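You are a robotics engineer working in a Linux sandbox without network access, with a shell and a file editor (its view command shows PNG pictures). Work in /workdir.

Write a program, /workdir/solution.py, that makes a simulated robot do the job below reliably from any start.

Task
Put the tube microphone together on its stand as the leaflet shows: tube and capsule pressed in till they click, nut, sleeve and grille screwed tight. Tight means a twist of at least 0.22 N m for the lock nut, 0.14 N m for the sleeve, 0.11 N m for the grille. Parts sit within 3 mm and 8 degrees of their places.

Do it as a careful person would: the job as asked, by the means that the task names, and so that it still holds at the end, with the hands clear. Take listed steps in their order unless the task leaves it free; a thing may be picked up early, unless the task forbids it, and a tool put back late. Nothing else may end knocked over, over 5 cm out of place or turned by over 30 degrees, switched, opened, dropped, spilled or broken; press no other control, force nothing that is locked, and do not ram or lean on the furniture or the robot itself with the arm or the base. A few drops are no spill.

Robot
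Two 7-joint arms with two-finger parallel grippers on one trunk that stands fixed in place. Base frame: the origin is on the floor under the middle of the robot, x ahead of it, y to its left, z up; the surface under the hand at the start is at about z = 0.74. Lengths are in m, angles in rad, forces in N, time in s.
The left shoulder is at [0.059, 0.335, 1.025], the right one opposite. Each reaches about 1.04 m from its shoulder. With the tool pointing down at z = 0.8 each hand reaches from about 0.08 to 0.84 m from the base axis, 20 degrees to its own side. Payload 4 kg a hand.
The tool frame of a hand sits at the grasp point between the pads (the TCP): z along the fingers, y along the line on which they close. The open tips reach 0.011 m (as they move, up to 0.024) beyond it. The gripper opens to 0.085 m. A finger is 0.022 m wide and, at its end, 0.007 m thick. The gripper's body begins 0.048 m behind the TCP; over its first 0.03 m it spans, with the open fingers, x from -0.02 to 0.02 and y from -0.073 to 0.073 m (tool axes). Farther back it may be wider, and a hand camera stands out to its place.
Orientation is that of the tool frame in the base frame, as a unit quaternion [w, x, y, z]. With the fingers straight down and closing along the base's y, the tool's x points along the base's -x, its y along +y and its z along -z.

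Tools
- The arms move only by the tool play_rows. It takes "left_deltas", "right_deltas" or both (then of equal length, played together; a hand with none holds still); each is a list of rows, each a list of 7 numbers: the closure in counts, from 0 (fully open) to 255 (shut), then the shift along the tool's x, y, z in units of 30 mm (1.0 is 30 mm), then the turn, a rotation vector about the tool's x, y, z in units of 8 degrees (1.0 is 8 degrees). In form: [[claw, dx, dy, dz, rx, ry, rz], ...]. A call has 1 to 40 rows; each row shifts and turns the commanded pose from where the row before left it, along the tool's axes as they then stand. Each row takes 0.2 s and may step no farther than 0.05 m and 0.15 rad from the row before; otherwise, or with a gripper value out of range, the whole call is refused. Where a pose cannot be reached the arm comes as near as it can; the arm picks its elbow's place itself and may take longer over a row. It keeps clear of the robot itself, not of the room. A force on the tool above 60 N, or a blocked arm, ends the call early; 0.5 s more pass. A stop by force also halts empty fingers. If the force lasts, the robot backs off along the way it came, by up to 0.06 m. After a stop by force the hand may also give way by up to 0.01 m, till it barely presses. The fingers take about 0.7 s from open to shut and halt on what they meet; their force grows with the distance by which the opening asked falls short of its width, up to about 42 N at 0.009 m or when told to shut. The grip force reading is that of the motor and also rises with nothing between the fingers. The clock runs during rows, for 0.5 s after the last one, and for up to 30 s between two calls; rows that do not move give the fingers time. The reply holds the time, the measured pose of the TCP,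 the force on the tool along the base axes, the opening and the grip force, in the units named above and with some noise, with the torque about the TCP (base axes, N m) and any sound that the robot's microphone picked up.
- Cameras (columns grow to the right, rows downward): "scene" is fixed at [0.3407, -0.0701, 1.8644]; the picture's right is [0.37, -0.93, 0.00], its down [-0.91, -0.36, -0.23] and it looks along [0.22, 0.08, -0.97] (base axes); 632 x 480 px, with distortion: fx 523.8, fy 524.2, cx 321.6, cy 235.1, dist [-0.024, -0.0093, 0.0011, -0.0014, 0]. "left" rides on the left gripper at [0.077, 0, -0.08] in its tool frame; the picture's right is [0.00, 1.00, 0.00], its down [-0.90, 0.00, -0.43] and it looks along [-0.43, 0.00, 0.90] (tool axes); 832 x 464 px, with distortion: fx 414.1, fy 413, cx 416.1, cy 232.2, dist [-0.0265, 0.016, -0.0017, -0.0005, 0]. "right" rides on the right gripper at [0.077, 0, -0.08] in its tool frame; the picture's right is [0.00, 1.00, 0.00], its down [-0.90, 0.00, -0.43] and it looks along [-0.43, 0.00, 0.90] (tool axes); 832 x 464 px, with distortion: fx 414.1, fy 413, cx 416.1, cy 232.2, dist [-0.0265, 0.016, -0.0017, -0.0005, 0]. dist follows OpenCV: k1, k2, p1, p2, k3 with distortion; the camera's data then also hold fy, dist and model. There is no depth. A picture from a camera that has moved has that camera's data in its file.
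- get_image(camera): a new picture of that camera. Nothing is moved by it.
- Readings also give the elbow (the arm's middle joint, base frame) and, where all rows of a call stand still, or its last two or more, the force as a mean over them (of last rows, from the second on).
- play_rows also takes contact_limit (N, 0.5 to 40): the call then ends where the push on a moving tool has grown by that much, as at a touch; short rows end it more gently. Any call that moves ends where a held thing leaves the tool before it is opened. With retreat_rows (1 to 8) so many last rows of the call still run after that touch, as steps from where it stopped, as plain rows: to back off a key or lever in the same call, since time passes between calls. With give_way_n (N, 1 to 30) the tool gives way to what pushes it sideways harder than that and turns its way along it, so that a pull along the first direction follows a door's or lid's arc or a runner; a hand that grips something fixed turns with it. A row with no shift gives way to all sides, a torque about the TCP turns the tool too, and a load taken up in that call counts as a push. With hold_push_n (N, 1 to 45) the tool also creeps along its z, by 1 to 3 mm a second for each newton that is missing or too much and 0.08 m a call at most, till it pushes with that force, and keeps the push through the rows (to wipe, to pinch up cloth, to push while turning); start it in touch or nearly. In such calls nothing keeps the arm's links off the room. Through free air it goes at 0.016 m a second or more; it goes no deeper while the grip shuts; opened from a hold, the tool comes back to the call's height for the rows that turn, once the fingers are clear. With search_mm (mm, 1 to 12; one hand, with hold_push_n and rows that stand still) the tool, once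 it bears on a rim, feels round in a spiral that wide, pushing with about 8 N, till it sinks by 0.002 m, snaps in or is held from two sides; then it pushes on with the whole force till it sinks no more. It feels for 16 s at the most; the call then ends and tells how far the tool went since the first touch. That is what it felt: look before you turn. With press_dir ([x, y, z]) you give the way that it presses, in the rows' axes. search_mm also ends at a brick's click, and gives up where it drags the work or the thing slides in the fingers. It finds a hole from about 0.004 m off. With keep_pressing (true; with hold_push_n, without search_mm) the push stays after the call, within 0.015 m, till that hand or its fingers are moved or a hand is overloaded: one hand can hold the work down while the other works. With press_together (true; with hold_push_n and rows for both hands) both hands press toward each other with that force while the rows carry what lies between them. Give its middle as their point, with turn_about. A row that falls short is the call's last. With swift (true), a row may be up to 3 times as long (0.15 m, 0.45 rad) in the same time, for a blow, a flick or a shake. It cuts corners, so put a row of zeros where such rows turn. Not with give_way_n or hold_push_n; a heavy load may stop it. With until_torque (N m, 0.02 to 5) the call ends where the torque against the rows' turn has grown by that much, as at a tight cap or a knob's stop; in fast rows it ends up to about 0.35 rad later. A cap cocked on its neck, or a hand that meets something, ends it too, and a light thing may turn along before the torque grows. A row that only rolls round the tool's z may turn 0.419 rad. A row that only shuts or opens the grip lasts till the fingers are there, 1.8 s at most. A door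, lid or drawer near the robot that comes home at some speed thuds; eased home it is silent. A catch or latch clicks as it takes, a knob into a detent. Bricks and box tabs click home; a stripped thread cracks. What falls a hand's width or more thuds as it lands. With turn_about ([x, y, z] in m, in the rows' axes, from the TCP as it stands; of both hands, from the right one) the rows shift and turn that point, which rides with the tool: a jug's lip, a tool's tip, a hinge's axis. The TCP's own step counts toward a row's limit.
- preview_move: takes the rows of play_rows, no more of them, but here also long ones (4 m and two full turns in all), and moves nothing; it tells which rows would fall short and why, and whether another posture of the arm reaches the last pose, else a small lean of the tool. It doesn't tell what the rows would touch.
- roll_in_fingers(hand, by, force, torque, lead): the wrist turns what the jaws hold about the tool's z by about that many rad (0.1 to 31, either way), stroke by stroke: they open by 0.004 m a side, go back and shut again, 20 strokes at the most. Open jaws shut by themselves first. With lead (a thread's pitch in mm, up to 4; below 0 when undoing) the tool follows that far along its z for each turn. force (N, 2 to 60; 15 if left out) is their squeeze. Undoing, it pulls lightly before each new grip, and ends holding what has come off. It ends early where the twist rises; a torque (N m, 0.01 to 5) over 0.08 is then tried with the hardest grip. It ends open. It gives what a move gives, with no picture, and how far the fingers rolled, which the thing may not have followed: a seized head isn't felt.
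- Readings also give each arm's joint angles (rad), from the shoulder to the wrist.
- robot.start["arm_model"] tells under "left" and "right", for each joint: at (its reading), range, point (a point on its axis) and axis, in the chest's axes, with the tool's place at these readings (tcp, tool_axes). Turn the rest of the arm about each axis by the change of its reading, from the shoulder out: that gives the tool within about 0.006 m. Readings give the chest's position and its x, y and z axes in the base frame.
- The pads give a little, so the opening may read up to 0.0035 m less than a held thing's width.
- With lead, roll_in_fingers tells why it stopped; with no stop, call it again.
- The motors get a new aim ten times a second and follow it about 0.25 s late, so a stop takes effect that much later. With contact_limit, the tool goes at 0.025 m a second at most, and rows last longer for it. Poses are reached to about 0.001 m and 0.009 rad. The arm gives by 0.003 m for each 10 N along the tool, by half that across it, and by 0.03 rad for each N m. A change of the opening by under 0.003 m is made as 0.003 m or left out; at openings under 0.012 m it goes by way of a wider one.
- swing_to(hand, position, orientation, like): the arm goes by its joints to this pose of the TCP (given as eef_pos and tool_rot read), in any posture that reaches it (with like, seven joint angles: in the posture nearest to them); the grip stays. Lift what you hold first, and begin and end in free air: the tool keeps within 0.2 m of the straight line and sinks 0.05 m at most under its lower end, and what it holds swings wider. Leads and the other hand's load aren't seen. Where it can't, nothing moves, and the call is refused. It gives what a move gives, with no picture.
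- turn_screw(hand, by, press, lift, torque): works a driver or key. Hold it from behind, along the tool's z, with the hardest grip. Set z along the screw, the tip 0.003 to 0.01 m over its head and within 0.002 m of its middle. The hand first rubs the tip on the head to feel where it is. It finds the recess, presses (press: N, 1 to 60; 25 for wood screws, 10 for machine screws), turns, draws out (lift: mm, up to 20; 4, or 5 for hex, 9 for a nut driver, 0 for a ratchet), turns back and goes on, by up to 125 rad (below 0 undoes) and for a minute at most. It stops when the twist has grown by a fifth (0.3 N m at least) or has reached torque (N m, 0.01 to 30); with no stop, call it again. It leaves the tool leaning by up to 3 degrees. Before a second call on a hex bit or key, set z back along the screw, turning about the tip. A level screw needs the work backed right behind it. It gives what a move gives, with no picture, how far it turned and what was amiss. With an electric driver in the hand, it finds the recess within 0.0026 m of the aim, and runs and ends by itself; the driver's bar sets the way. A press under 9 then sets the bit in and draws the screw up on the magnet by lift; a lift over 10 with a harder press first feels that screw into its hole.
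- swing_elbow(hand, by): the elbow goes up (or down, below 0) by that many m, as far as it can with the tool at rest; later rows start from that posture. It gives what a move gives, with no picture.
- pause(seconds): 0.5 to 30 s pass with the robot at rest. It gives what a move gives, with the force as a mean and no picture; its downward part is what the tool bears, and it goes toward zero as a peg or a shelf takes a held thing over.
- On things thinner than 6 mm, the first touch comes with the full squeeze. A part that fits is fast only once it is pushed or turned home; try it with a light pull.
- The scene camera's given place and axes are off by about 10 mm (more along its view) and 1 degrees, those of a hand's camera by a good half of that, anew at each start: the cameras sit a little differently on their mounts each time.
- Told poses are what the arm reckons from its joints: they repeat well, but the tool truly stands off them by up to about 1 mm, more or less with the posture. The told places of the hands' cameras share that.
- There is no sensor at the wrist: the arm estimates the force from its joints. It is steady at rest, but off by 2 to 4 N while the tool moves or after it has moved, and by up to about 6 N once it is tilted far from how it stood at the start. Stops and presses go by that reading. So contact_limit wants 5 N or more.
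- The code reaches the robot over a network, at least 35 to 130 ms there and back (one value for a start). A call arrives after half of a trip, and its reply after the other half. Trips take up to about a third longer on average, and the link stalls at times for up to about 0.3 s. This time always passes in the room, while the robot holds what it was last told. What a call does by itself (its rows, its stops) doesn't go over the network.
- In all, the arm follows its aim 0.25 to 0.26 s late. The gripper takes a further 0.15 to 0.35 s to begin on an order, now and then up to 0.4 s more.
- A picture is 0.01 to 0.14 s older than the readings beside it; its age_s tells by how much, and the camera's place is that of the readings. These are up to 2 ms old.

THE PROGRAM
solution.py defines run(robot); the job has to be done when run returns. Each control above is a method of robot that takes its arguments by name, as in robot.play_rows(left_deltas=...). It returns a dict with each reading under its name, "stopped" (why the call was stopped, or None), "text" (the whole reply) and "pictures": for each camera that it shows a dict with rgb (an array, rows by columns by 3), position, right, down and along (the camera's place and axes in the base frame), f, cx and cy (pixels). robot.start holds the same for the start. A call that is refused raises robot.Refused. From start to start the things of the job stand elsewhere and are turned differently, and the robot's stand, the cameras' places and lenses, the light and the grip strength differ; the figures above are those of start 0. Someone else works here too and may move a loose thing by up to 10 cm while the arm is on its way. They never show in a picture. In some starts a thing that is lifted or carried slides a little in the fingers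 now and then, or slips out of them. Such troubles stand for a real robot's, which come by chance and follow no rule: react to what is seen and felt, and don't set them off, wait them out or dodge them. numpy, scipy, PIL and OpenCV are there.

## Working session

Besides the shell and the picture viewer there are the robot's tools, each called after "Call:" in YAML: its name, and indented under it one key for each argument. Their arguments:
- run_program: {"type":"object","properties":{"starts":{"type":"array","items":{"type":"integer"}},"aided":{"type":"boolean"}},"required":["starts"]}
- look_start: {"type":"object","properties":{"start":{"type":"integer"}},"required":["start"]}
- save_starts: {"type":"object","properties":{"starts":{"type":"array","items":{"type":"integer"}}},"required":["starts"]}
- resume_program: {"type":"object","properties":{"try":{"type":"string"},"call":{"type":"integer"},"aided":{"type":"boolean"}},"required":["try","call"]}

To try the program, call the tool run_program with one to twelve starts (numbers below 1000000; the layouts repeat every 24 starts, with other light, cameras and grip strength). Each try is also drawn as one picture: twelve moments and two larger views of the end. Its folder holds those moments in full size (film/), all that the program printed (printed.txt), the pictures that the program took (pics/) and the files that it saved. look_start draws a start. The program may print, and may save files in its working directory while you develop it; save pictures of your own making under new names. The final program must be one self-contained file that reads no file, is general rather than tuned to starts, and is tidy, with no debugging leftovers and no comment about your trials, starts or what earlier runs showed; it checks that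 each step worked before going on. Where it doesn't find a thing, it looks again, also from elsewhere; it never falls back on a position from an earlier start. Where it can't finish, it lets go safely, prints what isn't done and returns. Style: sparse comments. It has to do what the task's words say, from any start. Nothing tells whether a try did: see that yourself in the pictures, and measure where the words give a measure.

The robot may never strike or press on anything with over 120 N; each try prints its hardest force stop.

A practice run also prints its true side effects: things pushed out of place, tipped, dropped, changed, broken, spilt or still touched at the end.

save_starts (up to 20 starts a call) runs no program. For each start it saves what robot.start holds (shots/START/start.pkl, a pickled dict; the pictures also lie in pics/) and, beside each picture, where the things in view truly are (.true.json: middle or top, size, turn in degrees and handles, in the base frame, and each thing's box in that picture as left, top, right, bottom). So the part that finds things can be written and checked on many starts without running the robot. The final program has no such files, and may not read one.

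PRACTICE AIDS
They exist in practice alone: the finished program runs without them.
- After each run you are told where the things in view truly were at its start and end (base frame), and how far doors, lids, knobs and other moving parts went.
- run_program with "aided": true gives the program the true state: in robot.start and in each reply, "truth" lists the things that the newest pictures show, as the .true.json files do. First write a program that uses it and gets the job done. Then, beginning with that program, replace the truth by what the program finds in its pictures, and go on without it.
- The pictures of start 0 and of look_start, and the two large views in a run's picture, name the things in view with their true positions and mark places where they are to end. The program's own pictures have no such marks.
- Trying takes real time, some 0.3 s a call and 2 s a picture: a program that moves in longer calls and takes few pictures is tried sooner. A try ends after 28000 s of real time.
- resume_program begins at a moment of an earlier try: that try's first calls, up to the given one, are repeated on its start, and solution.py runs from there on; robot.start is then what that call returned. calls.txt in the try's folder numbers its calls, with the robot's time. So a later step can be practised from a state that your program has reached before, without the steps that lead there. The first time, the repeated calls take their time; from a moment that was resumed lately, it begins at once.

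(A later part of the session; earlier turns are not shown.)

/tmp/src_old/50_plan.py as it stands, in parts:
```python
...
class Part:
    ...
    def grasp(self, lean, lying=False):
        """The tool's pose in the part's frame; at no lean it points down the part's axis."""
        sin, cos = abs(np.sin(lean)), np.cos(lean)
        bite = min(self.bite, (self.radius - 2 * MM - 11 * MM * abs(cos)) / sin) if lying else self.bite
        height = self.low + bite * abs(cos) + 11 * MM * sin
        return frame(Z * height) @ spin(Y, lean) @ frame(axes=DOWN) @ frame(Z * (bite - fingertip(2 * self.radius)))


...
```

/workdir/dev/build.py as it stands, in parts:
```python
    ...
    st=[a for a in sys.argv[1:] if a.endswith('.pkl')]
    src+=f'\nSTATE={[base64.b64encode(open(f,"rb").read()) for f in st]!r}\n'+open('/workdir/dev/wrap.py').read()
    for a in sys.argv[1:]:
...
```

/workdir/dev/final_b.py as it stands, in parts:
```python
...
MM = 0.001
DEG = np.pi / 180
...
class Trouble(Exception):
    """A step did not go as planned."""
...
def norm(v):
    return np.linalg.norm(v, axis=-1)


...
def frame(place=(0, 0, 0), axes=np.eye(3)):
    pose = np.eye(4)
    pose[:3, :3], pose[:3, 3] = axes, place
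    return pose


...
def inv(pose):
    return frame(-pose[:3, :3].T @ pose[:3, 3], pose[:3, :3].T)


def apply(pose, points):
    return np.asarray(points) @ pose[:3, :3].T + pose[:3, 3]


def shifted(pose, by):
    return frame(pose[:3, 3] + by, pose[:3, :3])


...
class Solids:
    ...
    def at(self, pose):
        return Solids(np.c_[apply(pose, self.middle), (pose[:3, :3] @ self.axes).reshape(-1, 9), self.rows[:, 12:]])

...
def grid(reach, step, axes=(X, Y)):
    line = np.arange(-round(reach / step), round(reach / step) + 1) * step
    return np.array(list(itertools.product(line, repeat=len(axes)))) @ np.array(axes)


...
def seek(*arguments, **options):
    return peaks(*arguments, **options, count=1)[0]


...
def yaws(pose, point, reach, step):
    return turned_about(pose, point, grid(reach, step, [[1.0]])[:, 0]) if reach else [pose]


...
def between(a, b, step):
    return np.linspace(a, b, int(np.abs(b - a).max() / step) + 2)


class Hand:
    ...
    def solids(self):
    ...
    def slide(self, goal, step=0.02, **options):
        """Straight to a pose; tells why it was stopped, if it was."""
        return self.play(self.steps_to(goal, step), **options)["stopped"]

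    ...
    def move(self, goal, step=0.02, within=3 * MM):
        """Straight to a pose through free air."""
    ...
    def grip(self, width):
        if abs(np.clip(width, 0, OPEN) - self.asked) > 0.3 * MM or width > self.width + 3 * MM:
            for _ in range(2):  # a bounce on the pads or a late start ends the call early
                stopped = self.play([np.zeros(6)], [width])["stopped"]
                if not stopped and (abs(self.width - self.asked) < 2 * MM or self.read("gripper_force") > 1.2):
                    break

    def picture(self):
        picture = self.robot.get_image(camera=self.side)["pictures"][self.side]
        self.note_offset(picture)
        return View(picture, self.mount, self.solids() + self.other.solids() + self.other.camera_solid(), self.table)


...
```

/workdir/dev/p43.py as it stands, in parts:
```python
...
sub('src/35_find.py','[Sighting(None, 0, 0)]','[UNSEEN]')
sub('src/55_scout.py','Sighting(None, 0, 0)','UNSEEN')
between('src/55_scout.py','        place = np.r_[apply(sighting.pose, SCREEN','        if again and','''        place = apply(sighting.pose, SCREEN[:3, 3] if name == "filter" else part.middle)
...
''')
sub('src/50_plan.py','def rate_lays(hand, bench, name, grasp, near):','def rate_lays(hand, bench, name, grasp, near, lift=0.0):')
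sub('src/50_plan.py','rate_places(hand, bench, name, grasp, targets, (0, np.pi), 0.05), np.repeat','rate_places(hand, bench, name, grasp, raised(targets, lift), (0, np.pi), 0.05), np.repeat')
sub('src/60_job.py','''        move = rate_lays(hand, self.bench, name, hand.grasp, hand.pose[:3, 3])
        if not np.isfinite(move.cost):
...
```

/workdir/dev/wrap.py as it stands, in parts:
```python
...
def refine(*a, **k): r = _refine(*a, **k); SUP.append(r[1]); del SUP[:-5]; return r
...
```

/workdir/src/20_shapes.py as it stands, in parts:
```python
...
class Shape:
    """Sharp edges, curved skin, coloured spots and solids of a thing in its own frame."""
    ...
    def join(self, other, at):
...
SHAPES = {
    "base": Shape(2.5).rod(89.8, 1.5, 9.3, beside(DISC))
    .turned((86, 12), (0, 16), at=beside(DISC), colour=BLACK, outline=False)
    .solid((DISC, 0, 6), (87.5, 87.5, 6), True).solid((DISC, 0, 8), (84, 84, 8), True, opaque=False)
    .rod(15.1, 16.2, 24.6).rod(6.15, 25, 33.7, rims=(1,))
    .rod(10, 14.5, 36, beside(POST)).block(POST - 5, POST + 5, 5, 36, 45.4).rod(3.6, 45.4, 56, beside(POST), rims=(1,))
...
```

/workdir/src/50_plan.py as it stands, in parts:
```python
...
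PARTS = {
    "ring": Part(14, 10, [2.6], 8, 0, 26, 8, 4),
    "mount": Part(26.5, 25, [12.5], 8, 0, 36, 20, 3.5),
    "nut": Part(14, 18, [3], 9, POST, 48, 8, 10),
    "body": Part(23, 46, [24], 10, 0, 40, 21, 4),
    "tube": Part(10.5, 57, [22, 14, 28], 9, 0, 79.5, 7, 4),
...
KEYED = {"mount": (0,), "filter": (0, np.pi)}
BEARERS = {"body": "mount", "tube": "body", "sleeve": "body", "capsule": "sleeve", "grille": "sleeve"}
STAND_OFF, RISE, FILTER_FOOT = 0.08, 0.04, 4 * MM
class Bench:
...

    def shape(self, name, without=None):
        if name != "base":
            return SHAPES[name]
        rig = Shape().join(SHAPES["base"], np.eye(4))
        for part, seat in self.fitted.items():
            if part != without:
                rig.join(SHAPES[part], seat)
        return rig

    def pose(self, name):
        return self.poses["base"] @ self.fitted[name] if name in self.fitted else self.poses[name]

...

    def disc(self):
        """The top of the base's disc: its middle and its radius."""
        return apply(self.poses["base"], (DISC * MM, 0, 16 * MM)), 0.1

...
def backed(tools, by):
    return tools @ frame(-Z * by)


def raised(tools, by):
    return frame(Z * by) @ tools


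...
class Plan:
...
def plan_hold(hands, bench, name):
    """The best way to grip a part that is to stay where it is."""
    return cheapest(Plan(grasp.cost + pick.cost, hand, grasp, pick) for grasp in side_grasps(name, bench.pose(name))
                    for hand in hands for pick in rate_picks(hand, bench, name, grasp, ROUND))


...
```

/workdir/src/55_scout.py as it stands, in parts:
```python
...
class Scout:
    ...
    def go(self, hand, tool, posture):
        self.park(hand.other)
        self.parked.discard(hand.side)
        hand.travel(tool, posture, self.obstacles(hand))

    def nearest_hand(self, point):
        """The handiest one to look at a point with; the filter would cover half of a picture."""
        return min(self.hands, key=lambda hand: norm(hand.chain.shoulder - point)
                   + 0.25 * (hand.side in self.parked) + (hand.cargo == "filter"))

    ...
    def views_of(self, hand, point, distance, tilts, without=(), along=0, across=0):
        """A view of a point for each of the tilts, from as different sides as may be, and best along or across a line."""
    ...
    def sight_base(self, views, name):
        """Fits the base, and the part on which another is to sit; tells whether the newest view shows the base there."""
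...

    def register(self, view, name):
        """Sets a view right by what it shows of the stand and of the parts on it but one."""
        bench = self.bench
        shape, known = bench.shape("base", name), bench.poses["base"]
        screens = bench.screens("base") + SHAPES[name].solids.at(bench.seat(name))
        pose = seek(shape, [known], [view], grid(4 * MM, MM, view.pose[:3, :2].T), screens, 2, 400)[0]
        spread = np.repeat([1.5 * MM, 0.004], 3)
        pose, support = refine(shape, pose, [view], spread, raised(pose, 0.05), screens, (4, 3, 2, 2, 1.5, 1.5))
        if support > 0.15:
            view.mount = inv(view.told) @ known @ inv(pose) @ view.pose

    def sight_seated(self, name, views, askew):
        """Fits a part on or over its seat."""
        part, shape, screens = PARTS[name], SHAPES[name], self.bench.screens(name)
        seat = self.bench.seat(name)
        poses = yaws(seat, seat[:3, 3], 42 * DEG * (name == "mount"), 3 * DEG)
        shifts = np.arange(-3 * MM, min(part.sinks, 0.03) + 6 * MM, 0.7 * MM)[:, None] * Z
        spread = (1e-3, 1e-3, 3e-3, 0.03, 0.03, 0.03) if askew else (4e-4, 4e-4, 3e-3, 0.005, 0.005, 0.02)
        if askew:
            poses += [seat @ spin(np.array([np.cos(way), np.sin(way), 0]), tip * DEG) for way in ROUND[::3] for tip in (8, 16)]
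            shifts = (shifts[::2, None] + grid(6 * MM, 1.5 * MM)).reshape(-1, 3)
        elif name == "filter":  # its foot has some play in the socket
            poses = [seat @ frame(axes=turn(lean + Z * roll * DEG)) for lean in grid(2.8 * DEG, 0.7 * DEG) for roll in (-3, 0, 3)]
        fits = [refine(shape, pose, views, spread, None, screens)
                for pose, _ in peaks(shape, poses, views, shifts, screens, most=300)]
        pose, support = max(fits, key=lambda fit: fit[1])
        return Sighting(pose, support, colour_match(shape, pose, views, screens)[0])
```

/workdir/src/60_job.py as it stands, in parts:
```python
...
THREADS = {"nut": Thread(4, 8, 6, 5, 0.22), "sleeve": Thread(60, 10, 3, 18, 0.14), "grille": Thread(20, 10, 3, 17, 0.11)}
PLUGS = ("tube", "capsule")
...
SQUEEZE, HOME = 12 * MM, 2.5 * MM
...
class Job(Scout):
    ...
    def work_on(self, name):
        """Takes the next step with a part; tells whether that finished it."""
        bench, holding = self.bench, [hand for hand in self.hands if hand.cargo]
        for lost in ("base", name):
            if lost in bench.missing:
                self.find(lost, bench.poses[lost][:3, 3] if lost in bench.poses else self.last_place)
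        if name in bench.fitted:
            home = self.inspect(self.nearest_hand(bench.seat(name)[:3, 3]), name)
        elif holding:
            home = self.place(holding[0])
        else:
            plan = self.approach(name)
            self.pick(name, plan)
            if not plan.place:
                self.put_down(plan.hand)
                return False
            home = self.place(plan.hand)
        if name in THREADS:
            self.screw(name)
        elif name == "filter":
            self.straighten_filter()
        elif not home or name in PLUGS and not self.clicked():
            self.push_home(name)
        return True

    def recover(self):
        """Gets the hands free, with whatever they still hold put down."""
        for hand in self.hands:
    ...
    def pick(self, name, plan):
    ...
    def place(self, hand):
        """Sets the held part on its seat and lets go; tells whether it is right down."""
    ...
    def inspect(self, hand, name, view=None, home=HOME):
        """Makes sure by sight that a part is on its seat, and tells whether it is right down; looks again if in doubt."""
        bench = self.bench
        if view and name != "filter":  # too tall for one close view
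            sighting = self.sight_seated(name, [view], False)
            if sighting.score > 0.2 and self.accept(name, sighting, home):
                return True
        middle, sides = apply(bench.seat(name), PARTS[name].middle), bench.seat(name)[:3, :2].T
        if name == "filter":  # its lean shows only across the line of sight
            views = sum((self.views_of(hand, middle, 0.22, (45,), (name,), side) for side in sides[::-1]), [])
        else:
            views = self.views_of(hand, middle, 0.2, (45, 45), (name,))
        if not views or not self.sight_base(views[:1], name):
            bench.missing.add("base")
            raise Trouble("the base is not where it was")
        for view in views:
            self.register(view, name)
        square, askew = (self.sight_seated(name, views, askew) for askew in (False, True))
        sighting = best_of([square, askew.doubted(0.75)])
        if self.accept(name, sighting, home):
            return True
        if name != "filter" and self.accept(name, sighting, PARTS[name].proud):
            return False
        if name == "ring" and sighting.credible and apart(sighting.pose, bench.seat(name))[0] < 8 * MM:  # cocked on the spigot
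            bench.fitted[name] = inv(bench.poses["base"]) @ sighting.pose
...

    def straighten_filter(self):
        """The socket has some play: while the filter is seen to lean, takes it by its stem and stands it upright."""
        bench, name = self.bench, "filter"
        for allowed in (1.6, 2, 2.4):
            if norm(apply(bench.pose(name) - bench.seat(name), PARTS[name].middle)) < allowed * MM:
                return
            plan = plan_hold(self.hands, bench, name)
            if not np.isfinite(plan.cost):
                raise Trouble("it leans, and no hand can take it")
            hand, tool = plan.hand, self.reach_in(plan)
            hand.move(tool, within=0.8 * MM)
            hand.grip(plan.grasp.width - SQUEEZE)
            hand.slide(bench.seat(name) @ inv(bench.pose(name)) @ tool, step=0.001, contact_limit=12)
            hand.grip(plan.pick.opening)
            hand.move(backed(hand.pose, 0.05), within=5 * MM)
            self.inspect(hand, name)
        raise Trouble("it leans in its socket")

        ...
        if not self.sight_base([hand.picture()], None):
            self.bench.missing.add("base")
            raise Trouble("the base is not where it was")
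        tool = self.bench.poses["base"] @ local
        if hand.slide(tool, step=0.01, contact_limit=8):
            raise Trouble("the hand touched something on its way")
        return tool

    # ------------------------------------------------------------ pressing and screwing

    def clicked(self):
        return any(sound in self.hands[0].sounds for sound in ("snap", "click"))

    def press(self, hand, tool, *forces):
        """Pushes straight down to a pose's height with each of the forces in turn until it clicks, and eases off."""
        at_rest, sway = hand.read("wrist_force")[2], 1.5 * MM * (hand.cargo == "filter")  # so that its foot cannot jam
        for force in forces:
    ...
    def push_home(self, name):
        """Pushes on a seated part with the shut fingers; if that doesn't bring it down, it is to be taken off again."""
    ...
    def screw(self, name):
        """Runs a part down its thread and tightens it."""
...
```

```bash
cd /workdir; cp -r src dev/src_bak_1231_0115; grep -n "\.shape(" src/*.py | grep -v "np\.\|shape(name)" ; sed -n 1,60p src/20_shapes.py; python3 - <<'E'
import sys; sys.path.insert(0,'/workdir/dev'); from sub import *
between('src/50_plan.py','''    def shape(self, name, without=None):''','''    def pose(self, name):''','''    def rig(self, *names):
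        """Things of the stand as one shape in the base's frame."""
        rig = Shape()
        for name in names:
            rig.join(SHAPES[name], self.fitted.get(name, np.eye(4)))
        return rig

    def shape(self, name):
        return self.rig(name, *self.fitted) if name == "base" else SHAPES[name]

''')
sub('src/50_plan.py','''BEARERS = {''','''MICROPHONE = ("body", "tube", "sleeve", "capsule", "grille")
BEARERS = {''')
sub('src/50_plan.py','''    def disc(self):''','''    def off_place(self, name):
        """How far aside a fitted part's middle is from its place on the base."""
        return norm(apply(self.fitted[name] - PARTS[name].seat, PARTS[name].middle)[:2])

    def disc(self):''')
between('src/55_scout.py','''    def register(self, view, name):''','''        pose = seek(shape, [known], [view], grid(4 * MM''','''    def cross_views(self, hand, name):
        """Views of a seated part from two sides at right angles, as an offset shows only across the line of sight."""
        seat = self.bench.seat(name)
        middle, sides = apply(seat, PARTS[name].middle), seat[:3, [1, 0]].T
        return [view for side in sides for view in self.views_of(hand, middle, 0.22, (45,), (name,), side)]

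    def register(self, view, *without):
        """Sets a view right by what it shows of the stand and of the parts on it but some."""
        bench = self.bench
        shape, known = bench.rig("base", *(name for name in bench.fitted if name not in without)), bench.poses["base"]
        screens = sum((SHAPES[name].solids.at(bench.seat(name)) for name in without), bench.screens("base"))
''')
sub('src/55_scout.py','''    def sight_seated(self, name, views, askew):''','''    def sight_microphone(self, views):
        """Fits the whole microphone and its mount against the bare base; screwing drags them about."""
        bench, base = self.bench, self.bench.poses["base"]
        for view in views:
            self.register(view, "mount", *MICROPHONE)
        bench.fitted.update({name: PARTS[name].seat for name in MICROPHONE})
        shape, screens = bench.rig(*MICROPHONE), bench.screens(*MICROPHONE)
        pose = seek(shape, [base], views, grid(5 * MM, 0.5 * MM), screens, most=400)[0]
        pose = refine(shape, pose, views, (2e-3, 2e-3, 5e-4, 1e-4, 1e-4, 1e-4), None, screens)[0]
        aside = (inv(base) @ pose)[:3, 3] * (1, 1, 0)
        bench.fitted.update({name: shifted(PARTS[name].seat, aside) for name in MICROPHONE})
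        shape, screens, post = SHAPES["mount"], bench.screens("mount"), bench.seat("nut")
        pose = seek(shape, yaws(bench.pose("mount"), post[:3, 3], 3 * DEG, 0.5 * DEG), views, np.zeros((1, 3)), screens)[0]
        bench.fitted["mount"] = inv(base) @ refine(shape, pose, views, (5e-4, 5e-4, 1e-5, 1e-5, 1e-5, 0.01), post, screens)[0]

    def sight_seated(self, name, views, askew):''')
sub('src/60_job.py','''        if name in THREADS:
            self.screw(name)
        elif name == "filter":
            self.straighten_filter()
        elif not home or name in PLUGS and not self.clicked():
            self.push_home(name)
        return True''','''        if name in THREADS:
            self.screw(name)
        elif not home or name in PLUGS and not self.clicked():
            self.push_home(name)
        if name == "grille":
            self.gauge_microphone(self.nearest_hand(bench.seat(name)[:3, 3]))
            self.true_up("sleeve")
        elif name == "filter":
            self.true_up(name)
        return True''')
between('src/60_job.py','''        middle, sides = apply(bench.seat(name), PARTS[name].middle), bench''','''        for view in views:
            self.register''','''        middle = apply(bench.seat(name), PARTS[name].middle)
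        views = self.cross_views(hand, name) if name == "filter" else self.views_of(hand, middle, 0.2, (45, 45), (name,))
        self.confirm_base(views[:1], name)
''')
between('src/60_job.py','''    def straighten_filter(self):''','''    # ------------------------------------------------------------ pressing and screwing''','''    def confirm_base(self, views, name=None):
        if not views or not self.sight_base(views, name):
            self.bench.missing.add("base")
            raise Trouble("the base is not where it was")

    def reach_in(self, plan):
        """Brings the open fingers round a part on the stand; gives the tool's pose there."""
        hand, local = plan.hand, inv(self.bench.poses["base"]) @ plan.pick.tool
        hand.grip(plan.pick.opening)
        self.go(hand, backed(plan.pick.tool, 0.05), plan.pick.posture)
        self.confirm_base([hand.picture()])
        tool = self.bench.poses["base"] @ local
        if hand.slide(tool, step=0.01, contact_limit=8):
            raise Trouble("the hand touched something on its way")
        return tool

    def gauge_microphone(self, hand):
        views = self.cross_views(hand, "sleeve")
        self.confirm_base(views[:1])
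        self.sight_microphone(views)

    def true_up(self, name):
        """The microphone has play in its cup, and the filter in its socket: sets one right while it is seen off its place."""
        bench = self.bench
        for allowed in (1.6, 2, 2.4):
            plan = plan_hold(self.hands, bench, name) if bench.off_place(name) > allowed * MM else Plan()
            if not np.isfinite(plan.cost):
                break
            hand, tool = plan.hand, self.reach_in(plan)
            goal = bench.poses["base"] @ PARTS[name].seat @ inv(bench.pose(name)) @ tool
            hand.move(tool, within=0.8 * MM)
            hand.grip(plan.grasp.width - SQUEEZE)
            if name != "filter":  # eases the weight off the cup
                hand.slide(raised(tool, 1.5 * MM), step=0.001, contact_limit=12)
                hand.slide(raised(goal, 1.5 * MM), step=0.001, contact_limit=12)
            hand.slide(goal, step=0.001, contact_limit=12)
            hand.grip(plan.pick.opening)
            hand.move(backed(hand.pose, 0.05), within=5 * MM)
            if name == "filter":
                self.inspect(hand, name)
            else:
                self.gauge_microphone(hand)
        if bench.off_place(name) > 3 * MM:
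            raise Trouble("it stays off its place")

''')
E
sed -n '/    def inspect/,/def accept/p' src/60_job.py; grep -n "shape('base'," dev/wrap.py
```

```text
src/55_scout.py:254:        shape, screens, pose = bench.shape("base"), bench.screens("base"), bench.poses["base"]
src/55_scout.py:294:        shape, screens, known = bench.shape("base"), bench.screens("base"), bench.poses["base"]
src/55_scout.py:313:        shape, known = bench.shape("base", name), bench.poses["base"]

# ---------------------------------------------------------------- shapes of the things (sizes in mm)

class Shape:
    """Sharp edges, curved skin, coloured spots and solids of a thing in its own frame."""

    def __init__(self, step=2.0, contrast=1.0):
        self.step, self.contrast = step, contrast
        self.edges, self.skin, self.spots = np.zeros((0, 6)), np.zeros((0, 6)), np.zeros((0, 7))
        self.solids, self.hull = Solids(), Solids()

    @property
    def points(self):
        return np.vstack([self.edges, self.skin])[:, :3]

    def _add(self, name, points, ways, at, *extra):
        rows = np.c_[apply(at, points.reshape(-1, 3) * MM), ways.reshape(-1, 3) @ at[:3, :3].T]
        rows = np.c_[rows, np.tile(extra, (len(rows), 1))]
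        setattr(self, name, np.vstack([getattr(self, name), rows]))
        return self

    def join(self, other, at):
        for name in ("edges", "skin", "spots"):
            rows = getattr(other, name)
            rows = np.c_[apply(at, rows[:, :3]), rows[:, 3:6] @ at[:3, :3].T, rows[:, 6:]]
            setattr(self, name, np.vstack([getattr(self, name), rows]))
        self.solids += other.solids.at(at)
        self.hull += other.hull.at(at)
        return self

    def squeezed(self, way, share):
        """The shape pressed together along a direction."""
        shape, change = Shape(self.step, self.contrast), np.eye(3) - (1 - min(share, 1)) * np.outer(way, way)
        shape.edges, shape.skin = (np.c_[rows[:, :3] @ change, rows[:, 3:]] for rows in (self.edges, self.skin))
        shape.solids = self.solids
        return shape

    def _along(self, a, b, step=None):
        a, b = np.array(a, float), np.array(b, float)
        count = max(1, round(norm(b - a) / (step or self.step)))
        return a + (np.arange(count)[:, None] + 0.5) / count * (b - a)

    def _round(self, count):
        angle = np.arange(count) * 2 * np.pi / count
        return np.c_[np.cos(angle), np.sin(angle), np.zeros(count)]

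    def solid(self, middle, half, is_round=False, at=np.eye(4), opaque=True):
        piece = Solids.one(at @ frame(np.array(middle) * MM), np.array(half) * MM, is_round)
        self.hull += piece
        if opaque:
            self.solids += piece
        return self

    def circle(self, r, z, at=np.eye(4)):
        out = self._round(max(12, round(2 * np.pi * r / self.step)))
        return self._add("edges", out * r + Z * z, np.cross(Z, out), at)

    def line(self, *corners, at=np.eye(4)):
        for a, b in zip(corners, corners[1:]):
            points = self._along(a, b)
    def inspect(self, hand, name, view=None, home=HOME):
        """Makes sure by sight that a part is on its seat, and tells whether it is right down; looks again if in doubt."""
        bench = self.bench
        if view and name != "filter":  # too tall for one close view
            sighting = self.sight_seated(name, [view], False)
            if sighting.score > 0.2 and self.accept(name, sighting, home):
                return True
        middle = apply(bench.seat(name), PARTS[name].middle)
        views = self.cross_views(hand, name) if name == "filter" else self.views_of(hand, middle, 0.2, (45, 45), (name,))
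        self.confirm_base(views[:1], name)
        for view in views:
            self.register(view, name)
        square, askew = (self.sight_seated(name, views, askew) for askew in (False, True))
        sighting = best_of([square, askew.doubted(0.75)])
        if self.accept(name, sighting, home):
            return True
        if name != "filter" and self.accept(name, sighting, PARTS[name].proud):
            return False
        if name == "ring" and sighting.credible and apart(sighting.pose, bench.seat(name))[0] < 8 * MM:  # cocked on the spigot
            bench.fitted[name] = inv(bench.poses["base"]) @ sighting.pose
            return False
        del bench.fitted[name]
        self.last_place = bench.seat(name)[:3, 3]
        if sighting.credible:
            bench.poses[name] = sighting.pose
        else:
            bench.missing.add(name)
        raise Trouble("it is not on its seat")

    def accept(self, name, sighting, proud):
```

```bash
cd /workdir; ls; ls dev | head -200; wc -l src/*; diff -r dev/src_bak_1231_0115 src
```

```text
dev
pics
runs
shots
solution.py
src
start0
tab.py
ba0.py
ba1.py
base0.py
build.py
cal.pkl
cfg.py
chaos.py
chk.py
common.py
dims.py
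e1.py
e2.py
e3.py
exp1.py
exp2.py
exp3.py
exp4.py
exp5.py
exp6.py
exp7.py
final_a.py
final_b.py
fitdims.py
found_100.pkl
found_101.pkl
found_102.pkl
found_103.pkl
found_104.pkl
found_105.pkl
found_106.pkl
found_107.pkl
found_108.pkl
found_109.pkl
found_110.pkl
found_111.pkl
found_112.pkl
found_113.pkl
found_114.pkl
found_115.pkl
found_116.pkl
found_117.pkl
found_118.pkl
found_119.pkl
found_120.pkl
found_121.pkl
found_122.pkl
found_123.pkl
full.py
kin0.py
leaflets.pkl
lg.py
mont.py
names.py
ov.py
ovs.py
p40.py
p41.py
p42.py
p43.py
prof.py
rect.py
seeds.py
src_bak_1230_1730
src_bak_1230_2205
src_bak_1230_2335
src_bak_1231_0115
strips.pkl
sub.py
sum.sh
sv.py
sv_truth.pkl
t1.py
t10.py
t100.py
t101.py
t102.py
t103.py
t104.py
t105.py
t106.py
t107.py
t108.py
t109.py
t11.py
t110.py
t111.py
t112.py
t113.py
t12.py
t13.py
t14.py
t15.py
t16.py
t17.py
t18.py
t19.py
t2.py
t20.py
t21.py
t22.py
t23.py
t24.py
t25.py
t26.py
t27.py
t28.py
t29.py
t3.py
t30.py
t31.py
t32.py
t33.py
t34.py
t35.py
t36.py
t37.py
t38.py
t39.py
t4.py
t40.py
t41.py
t5.py
t50.py
t51.py
t52.py
t53.py
t54.py
t55.py
t56.py
t57.py
t58.py
t6.py
t60.py
t61.py
t62.py
t63.py
t64.py
t65.py
t66.py
t7.py
t70.py
t71.py
t72.py
t73.py
t74.out
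t74.py
t75.py
t8.py
t80.py
t81.py
t9.py
t90.py
t91.py
t92.py
t93.py
t94.py
t95.py
t96.py
t97.py
t98.py
t99.py
t_cal.py
t_ik.py
t_truth.py
truth.py
wrap.py
x_body.py
x_tube.py
   134 src/10_geom.py
   196 src/20_shapes.py
   263 src/30_vision.py
   217 src/35_find.py
   387 src/40_arm.py
   385 src/50_plan.py
   357 src/55_scout.py
   541 src/60_job.py
  2480 total
diff -r dev/src_bak_1231_0115/50_plan.py src/50_plan.py
36a37
> MICROPHONE = ("body", "tube", "sleeve", "capsule", "grille")
51,57c52,56
<     def shape(self, name, without=None):
<         if name != "base":
<             return SHAPES[name]
<         rig = Shape().join(SHAPES["base"], np.eye(4))
<         for part, seat in self.fitted.items():
<             if part != without:
<                 rig.join(SHAPES[part], seat)
---
>     def rig(self, *names):
>         """Things of the stand as one shape in the base's frame."""
>         rig = Shape()
>         for name in names:
>             rig.join(SHAPES[name], self.fitted.get(name, np.eye(4)))
59a59,61
>     def shape(self, name):
>         return self.rig(name, *self.fitted) if name == "base" else SHAPES[name]
> 
73a76,79
> 
>     def off_place(self, name):
>         """How far aside a fitted part's middle is from its place on the base."""
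>         return norm(apply(self.fitted[name] - PARTS[name].seat, PARTS[name].middle)[:2])
diff -r dev/src_bak_1231_0115/55_scout.py src/55_scout.py
310,311c310,317
<     def register(self, view, name):
<         """Sets a view right by what it shows of the stand and of the parts on it but one."""
---
>     def cross_views(self, hand, name):
>         """Views of a seated part from two sides at right angles, as an offset shows only across the line of sight."""
>         seat = self.bench.seat(name)
>         middle, sides = apply(seat, PARTS[name].middle), seat[:3, [1, 0]].T
>         return [view for side in sides for view in self.views_of(hand, middle, 0.22, (45,), (name,), side)]
> 
>     def register(self, view, *without):
>         """Sets a view right by what it shows of the stand and of the parts on it but some."""
313,314c319,320
<         shape, known = bench.shape("base", name), bench.poses["base"]
<         screens = bench.screens("base") + SHAPES[name].solids.at(bench.seat(name))
---
>         shape, known = bench.rig("base", *(name for name in bench.fitted if name not in without)), bench.poses["base"]
>         screens = sum((SHAPES[name].solids.at(bench.seat(name)) for name in without), bench.screens("base"))
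319a326,340
> 
>     def sight_microphone(self, views):
>         """Fits the whole microphone and its mount against the bare base; screwing drags them about."""
>         bench, base = self.bench, self.bench.poses["base"]
>         for view in views:
>             self.register(view, "mount", *MICROPHONE)
>         bench.fitted.update({name: PARTS[name].seat for name in MICROPHONE})
>         shape, screens = bench.rig(*MICROPHONE), bench.screens(*MICROPHONE)
>         pose = seek(shape, [base], views, grid(5 * MM, 0.5 * MM), screens, most=400)[0]
>         pose = refine(shape, pose, views, (2e-3, 2e-3, 5e-4, 1e-4, 1e-4, 1e-4), None, screens)[0]
>         aside = (inv(base) @ pose)[:3, 3] * (1, 1, 0)
>         bench.fitted.update({name: shifted(PARTS[name].seat, aside) for name in MICROPHONE})
>         shape, screens, post = SHAPES["mount"], bench.screens("mount"), bench.seat("nut")
>         pose = seek(shape, yaws(bench.pose("mount"), post[:3, 3], 3 * DEG, 0.5 * DEG), views, np.zeros((1, 3)), screens)[0]
>         bench.fitted["mount"] = inv(base) @ refine(shape, pose, views, (5e-4, 5e-4, 1e-5, 1e-5, 1e-5, 0.01), post, screens)[0]
diff -r dev/src_bak_1231_0115/60_job.py src/60_job.py
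74,75d73
<         elif name == "filter":
<             self.straighten_filter()
77a76,80
>         if name == "grille":
>             self.gauge_microphone(self.nearest_hand(bench.seat(name)[:3, 3]))
>             self.true_up("sleeve")
>         elif name == "filter":
>             self.true_up(name)
338,345c341,343
<         middle, sides = apply(bench.seat(name), PARTS[name].middle), bench.seat(name)[:3, :2].T
<         if name == "filter":  # its lean shows only across the line of sight
<             views = sum((self.views_of(hand, middle, 0.22, (45,), (name,), side) for side in sides[::-1]), [])
<         else:
<             views = self.views_of(hand, middle, 0.2, (45, 45), (name,))
<         if not views or not self.sight_base(views[:1], name):
<             bench.missing.add("base")
<             raise Trouble("the base is not where it was")
---
>         middle = apply(bench.seat(name), PARTS[name].middle)
>         views = self.cross_views(hand, name) if name == "filter" else self.views_of(hand, middle, 0.2, (45, 45), (name,))
>         self.confirm_base(views[:1], name)
379,395c377,380
<     def straighten_filter(self):
<         """The socket has some play: while the filter is seen to lean, takes it by its stem and stands it upright."""
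<         bench, name = self.bench, "filter"
<         for allowed in (1.6, 2, 2.4):
<             if norm(apply(bench.pose(name) - bench.seat(name), PARTS[name].middle)) < allowed * MM:
<                 return
<             plan = plan_hold(self.hands, bench, name)
<             if not np.isfinite(plan.cost):
<                 raise Trouble("it leans, and no hand can take it")
<             hand, tool = plan.hand, self.reach_in(plan)
<             hand.move(tool, within=0.8 * MM)
<             hand.grip(plan.grasp.width - SQUEEZE)
<             hand.slide(bench.seat(name) @ inv(bench.pose(name)) @ tool, step=0.001, contact_limit=12)
<             hand.grip(plan.pick.opening)
<             hand.move(backed(hand.pose, 0.05), within=5 * MM)
<             self.inspect(hand, name)
<         raise Trouble("it leans in its socket")
---
>     def confirm_base(self, views, name=None):
>         if not views or not self.sight_base(views, name):
>             self.bench.missing.add("base")
>             raise Trouble("the base is not where it was")
402,404c387
<         if not self.sight_base([hand.picture()], None):
<             self.bench.missing.add("base")
<             raise Trouble("the base is not where it was")
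---
>         self.confirm_base([hand.picture()])
408a392,420
> 
>     def gauge_microphone(self, hand):
>         views = self.cross_views(hand, "sleeve")
>         self.confirm_base(views[:1])
>         self.sight_microphone(views)
> 
>     def true_up(self, name):
>         """The microphone has play in its cup, and the filter in its socket: sets one right while it is seen off its place."""
>         bench = self.bench
>         for allowed in (1.6, 2, 2.4):
>             plan = plan_hold(self.hands, bench, name) if bench.off_place(name) > allowed * MM else Plan()
>             if not np.isfinite(plan.cost):
>                 break
>             hand, tool = plan.hand, self.reach_in(plan)
>             goal = bench.poses["base"] @ PARTS[name].seat @ inv(bench.pose(name)) @ tool
>             hand.move(tool, within=0.8 * MM)
>             hand.grip(plan.grasp.width - SQUEEZE)
>             if name != "filter":  # eases the weight off the cup
>                 hand.slide(raised(tool, 1.5 * MM), step=0.001, contact_limit=12)
>                 hand.slide(raised(goal, 1.5 * MM), step=0.001, contact_limit=12)
>             hand.slide(goal, step=0.001, contact_limit=12)
>             hand.grip(plan.pick.opening)
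>             hand.move(backed(hand.pose, 0.05), within=5 * MM)
>             if name == "filter":
>                 self.inspect(hand, name)
>             else:
>                 self.gauge_microphone(hand)
>         if bench.off_place(name) > 3 * MM:
>             raise Trouble("it stays off its place")
```

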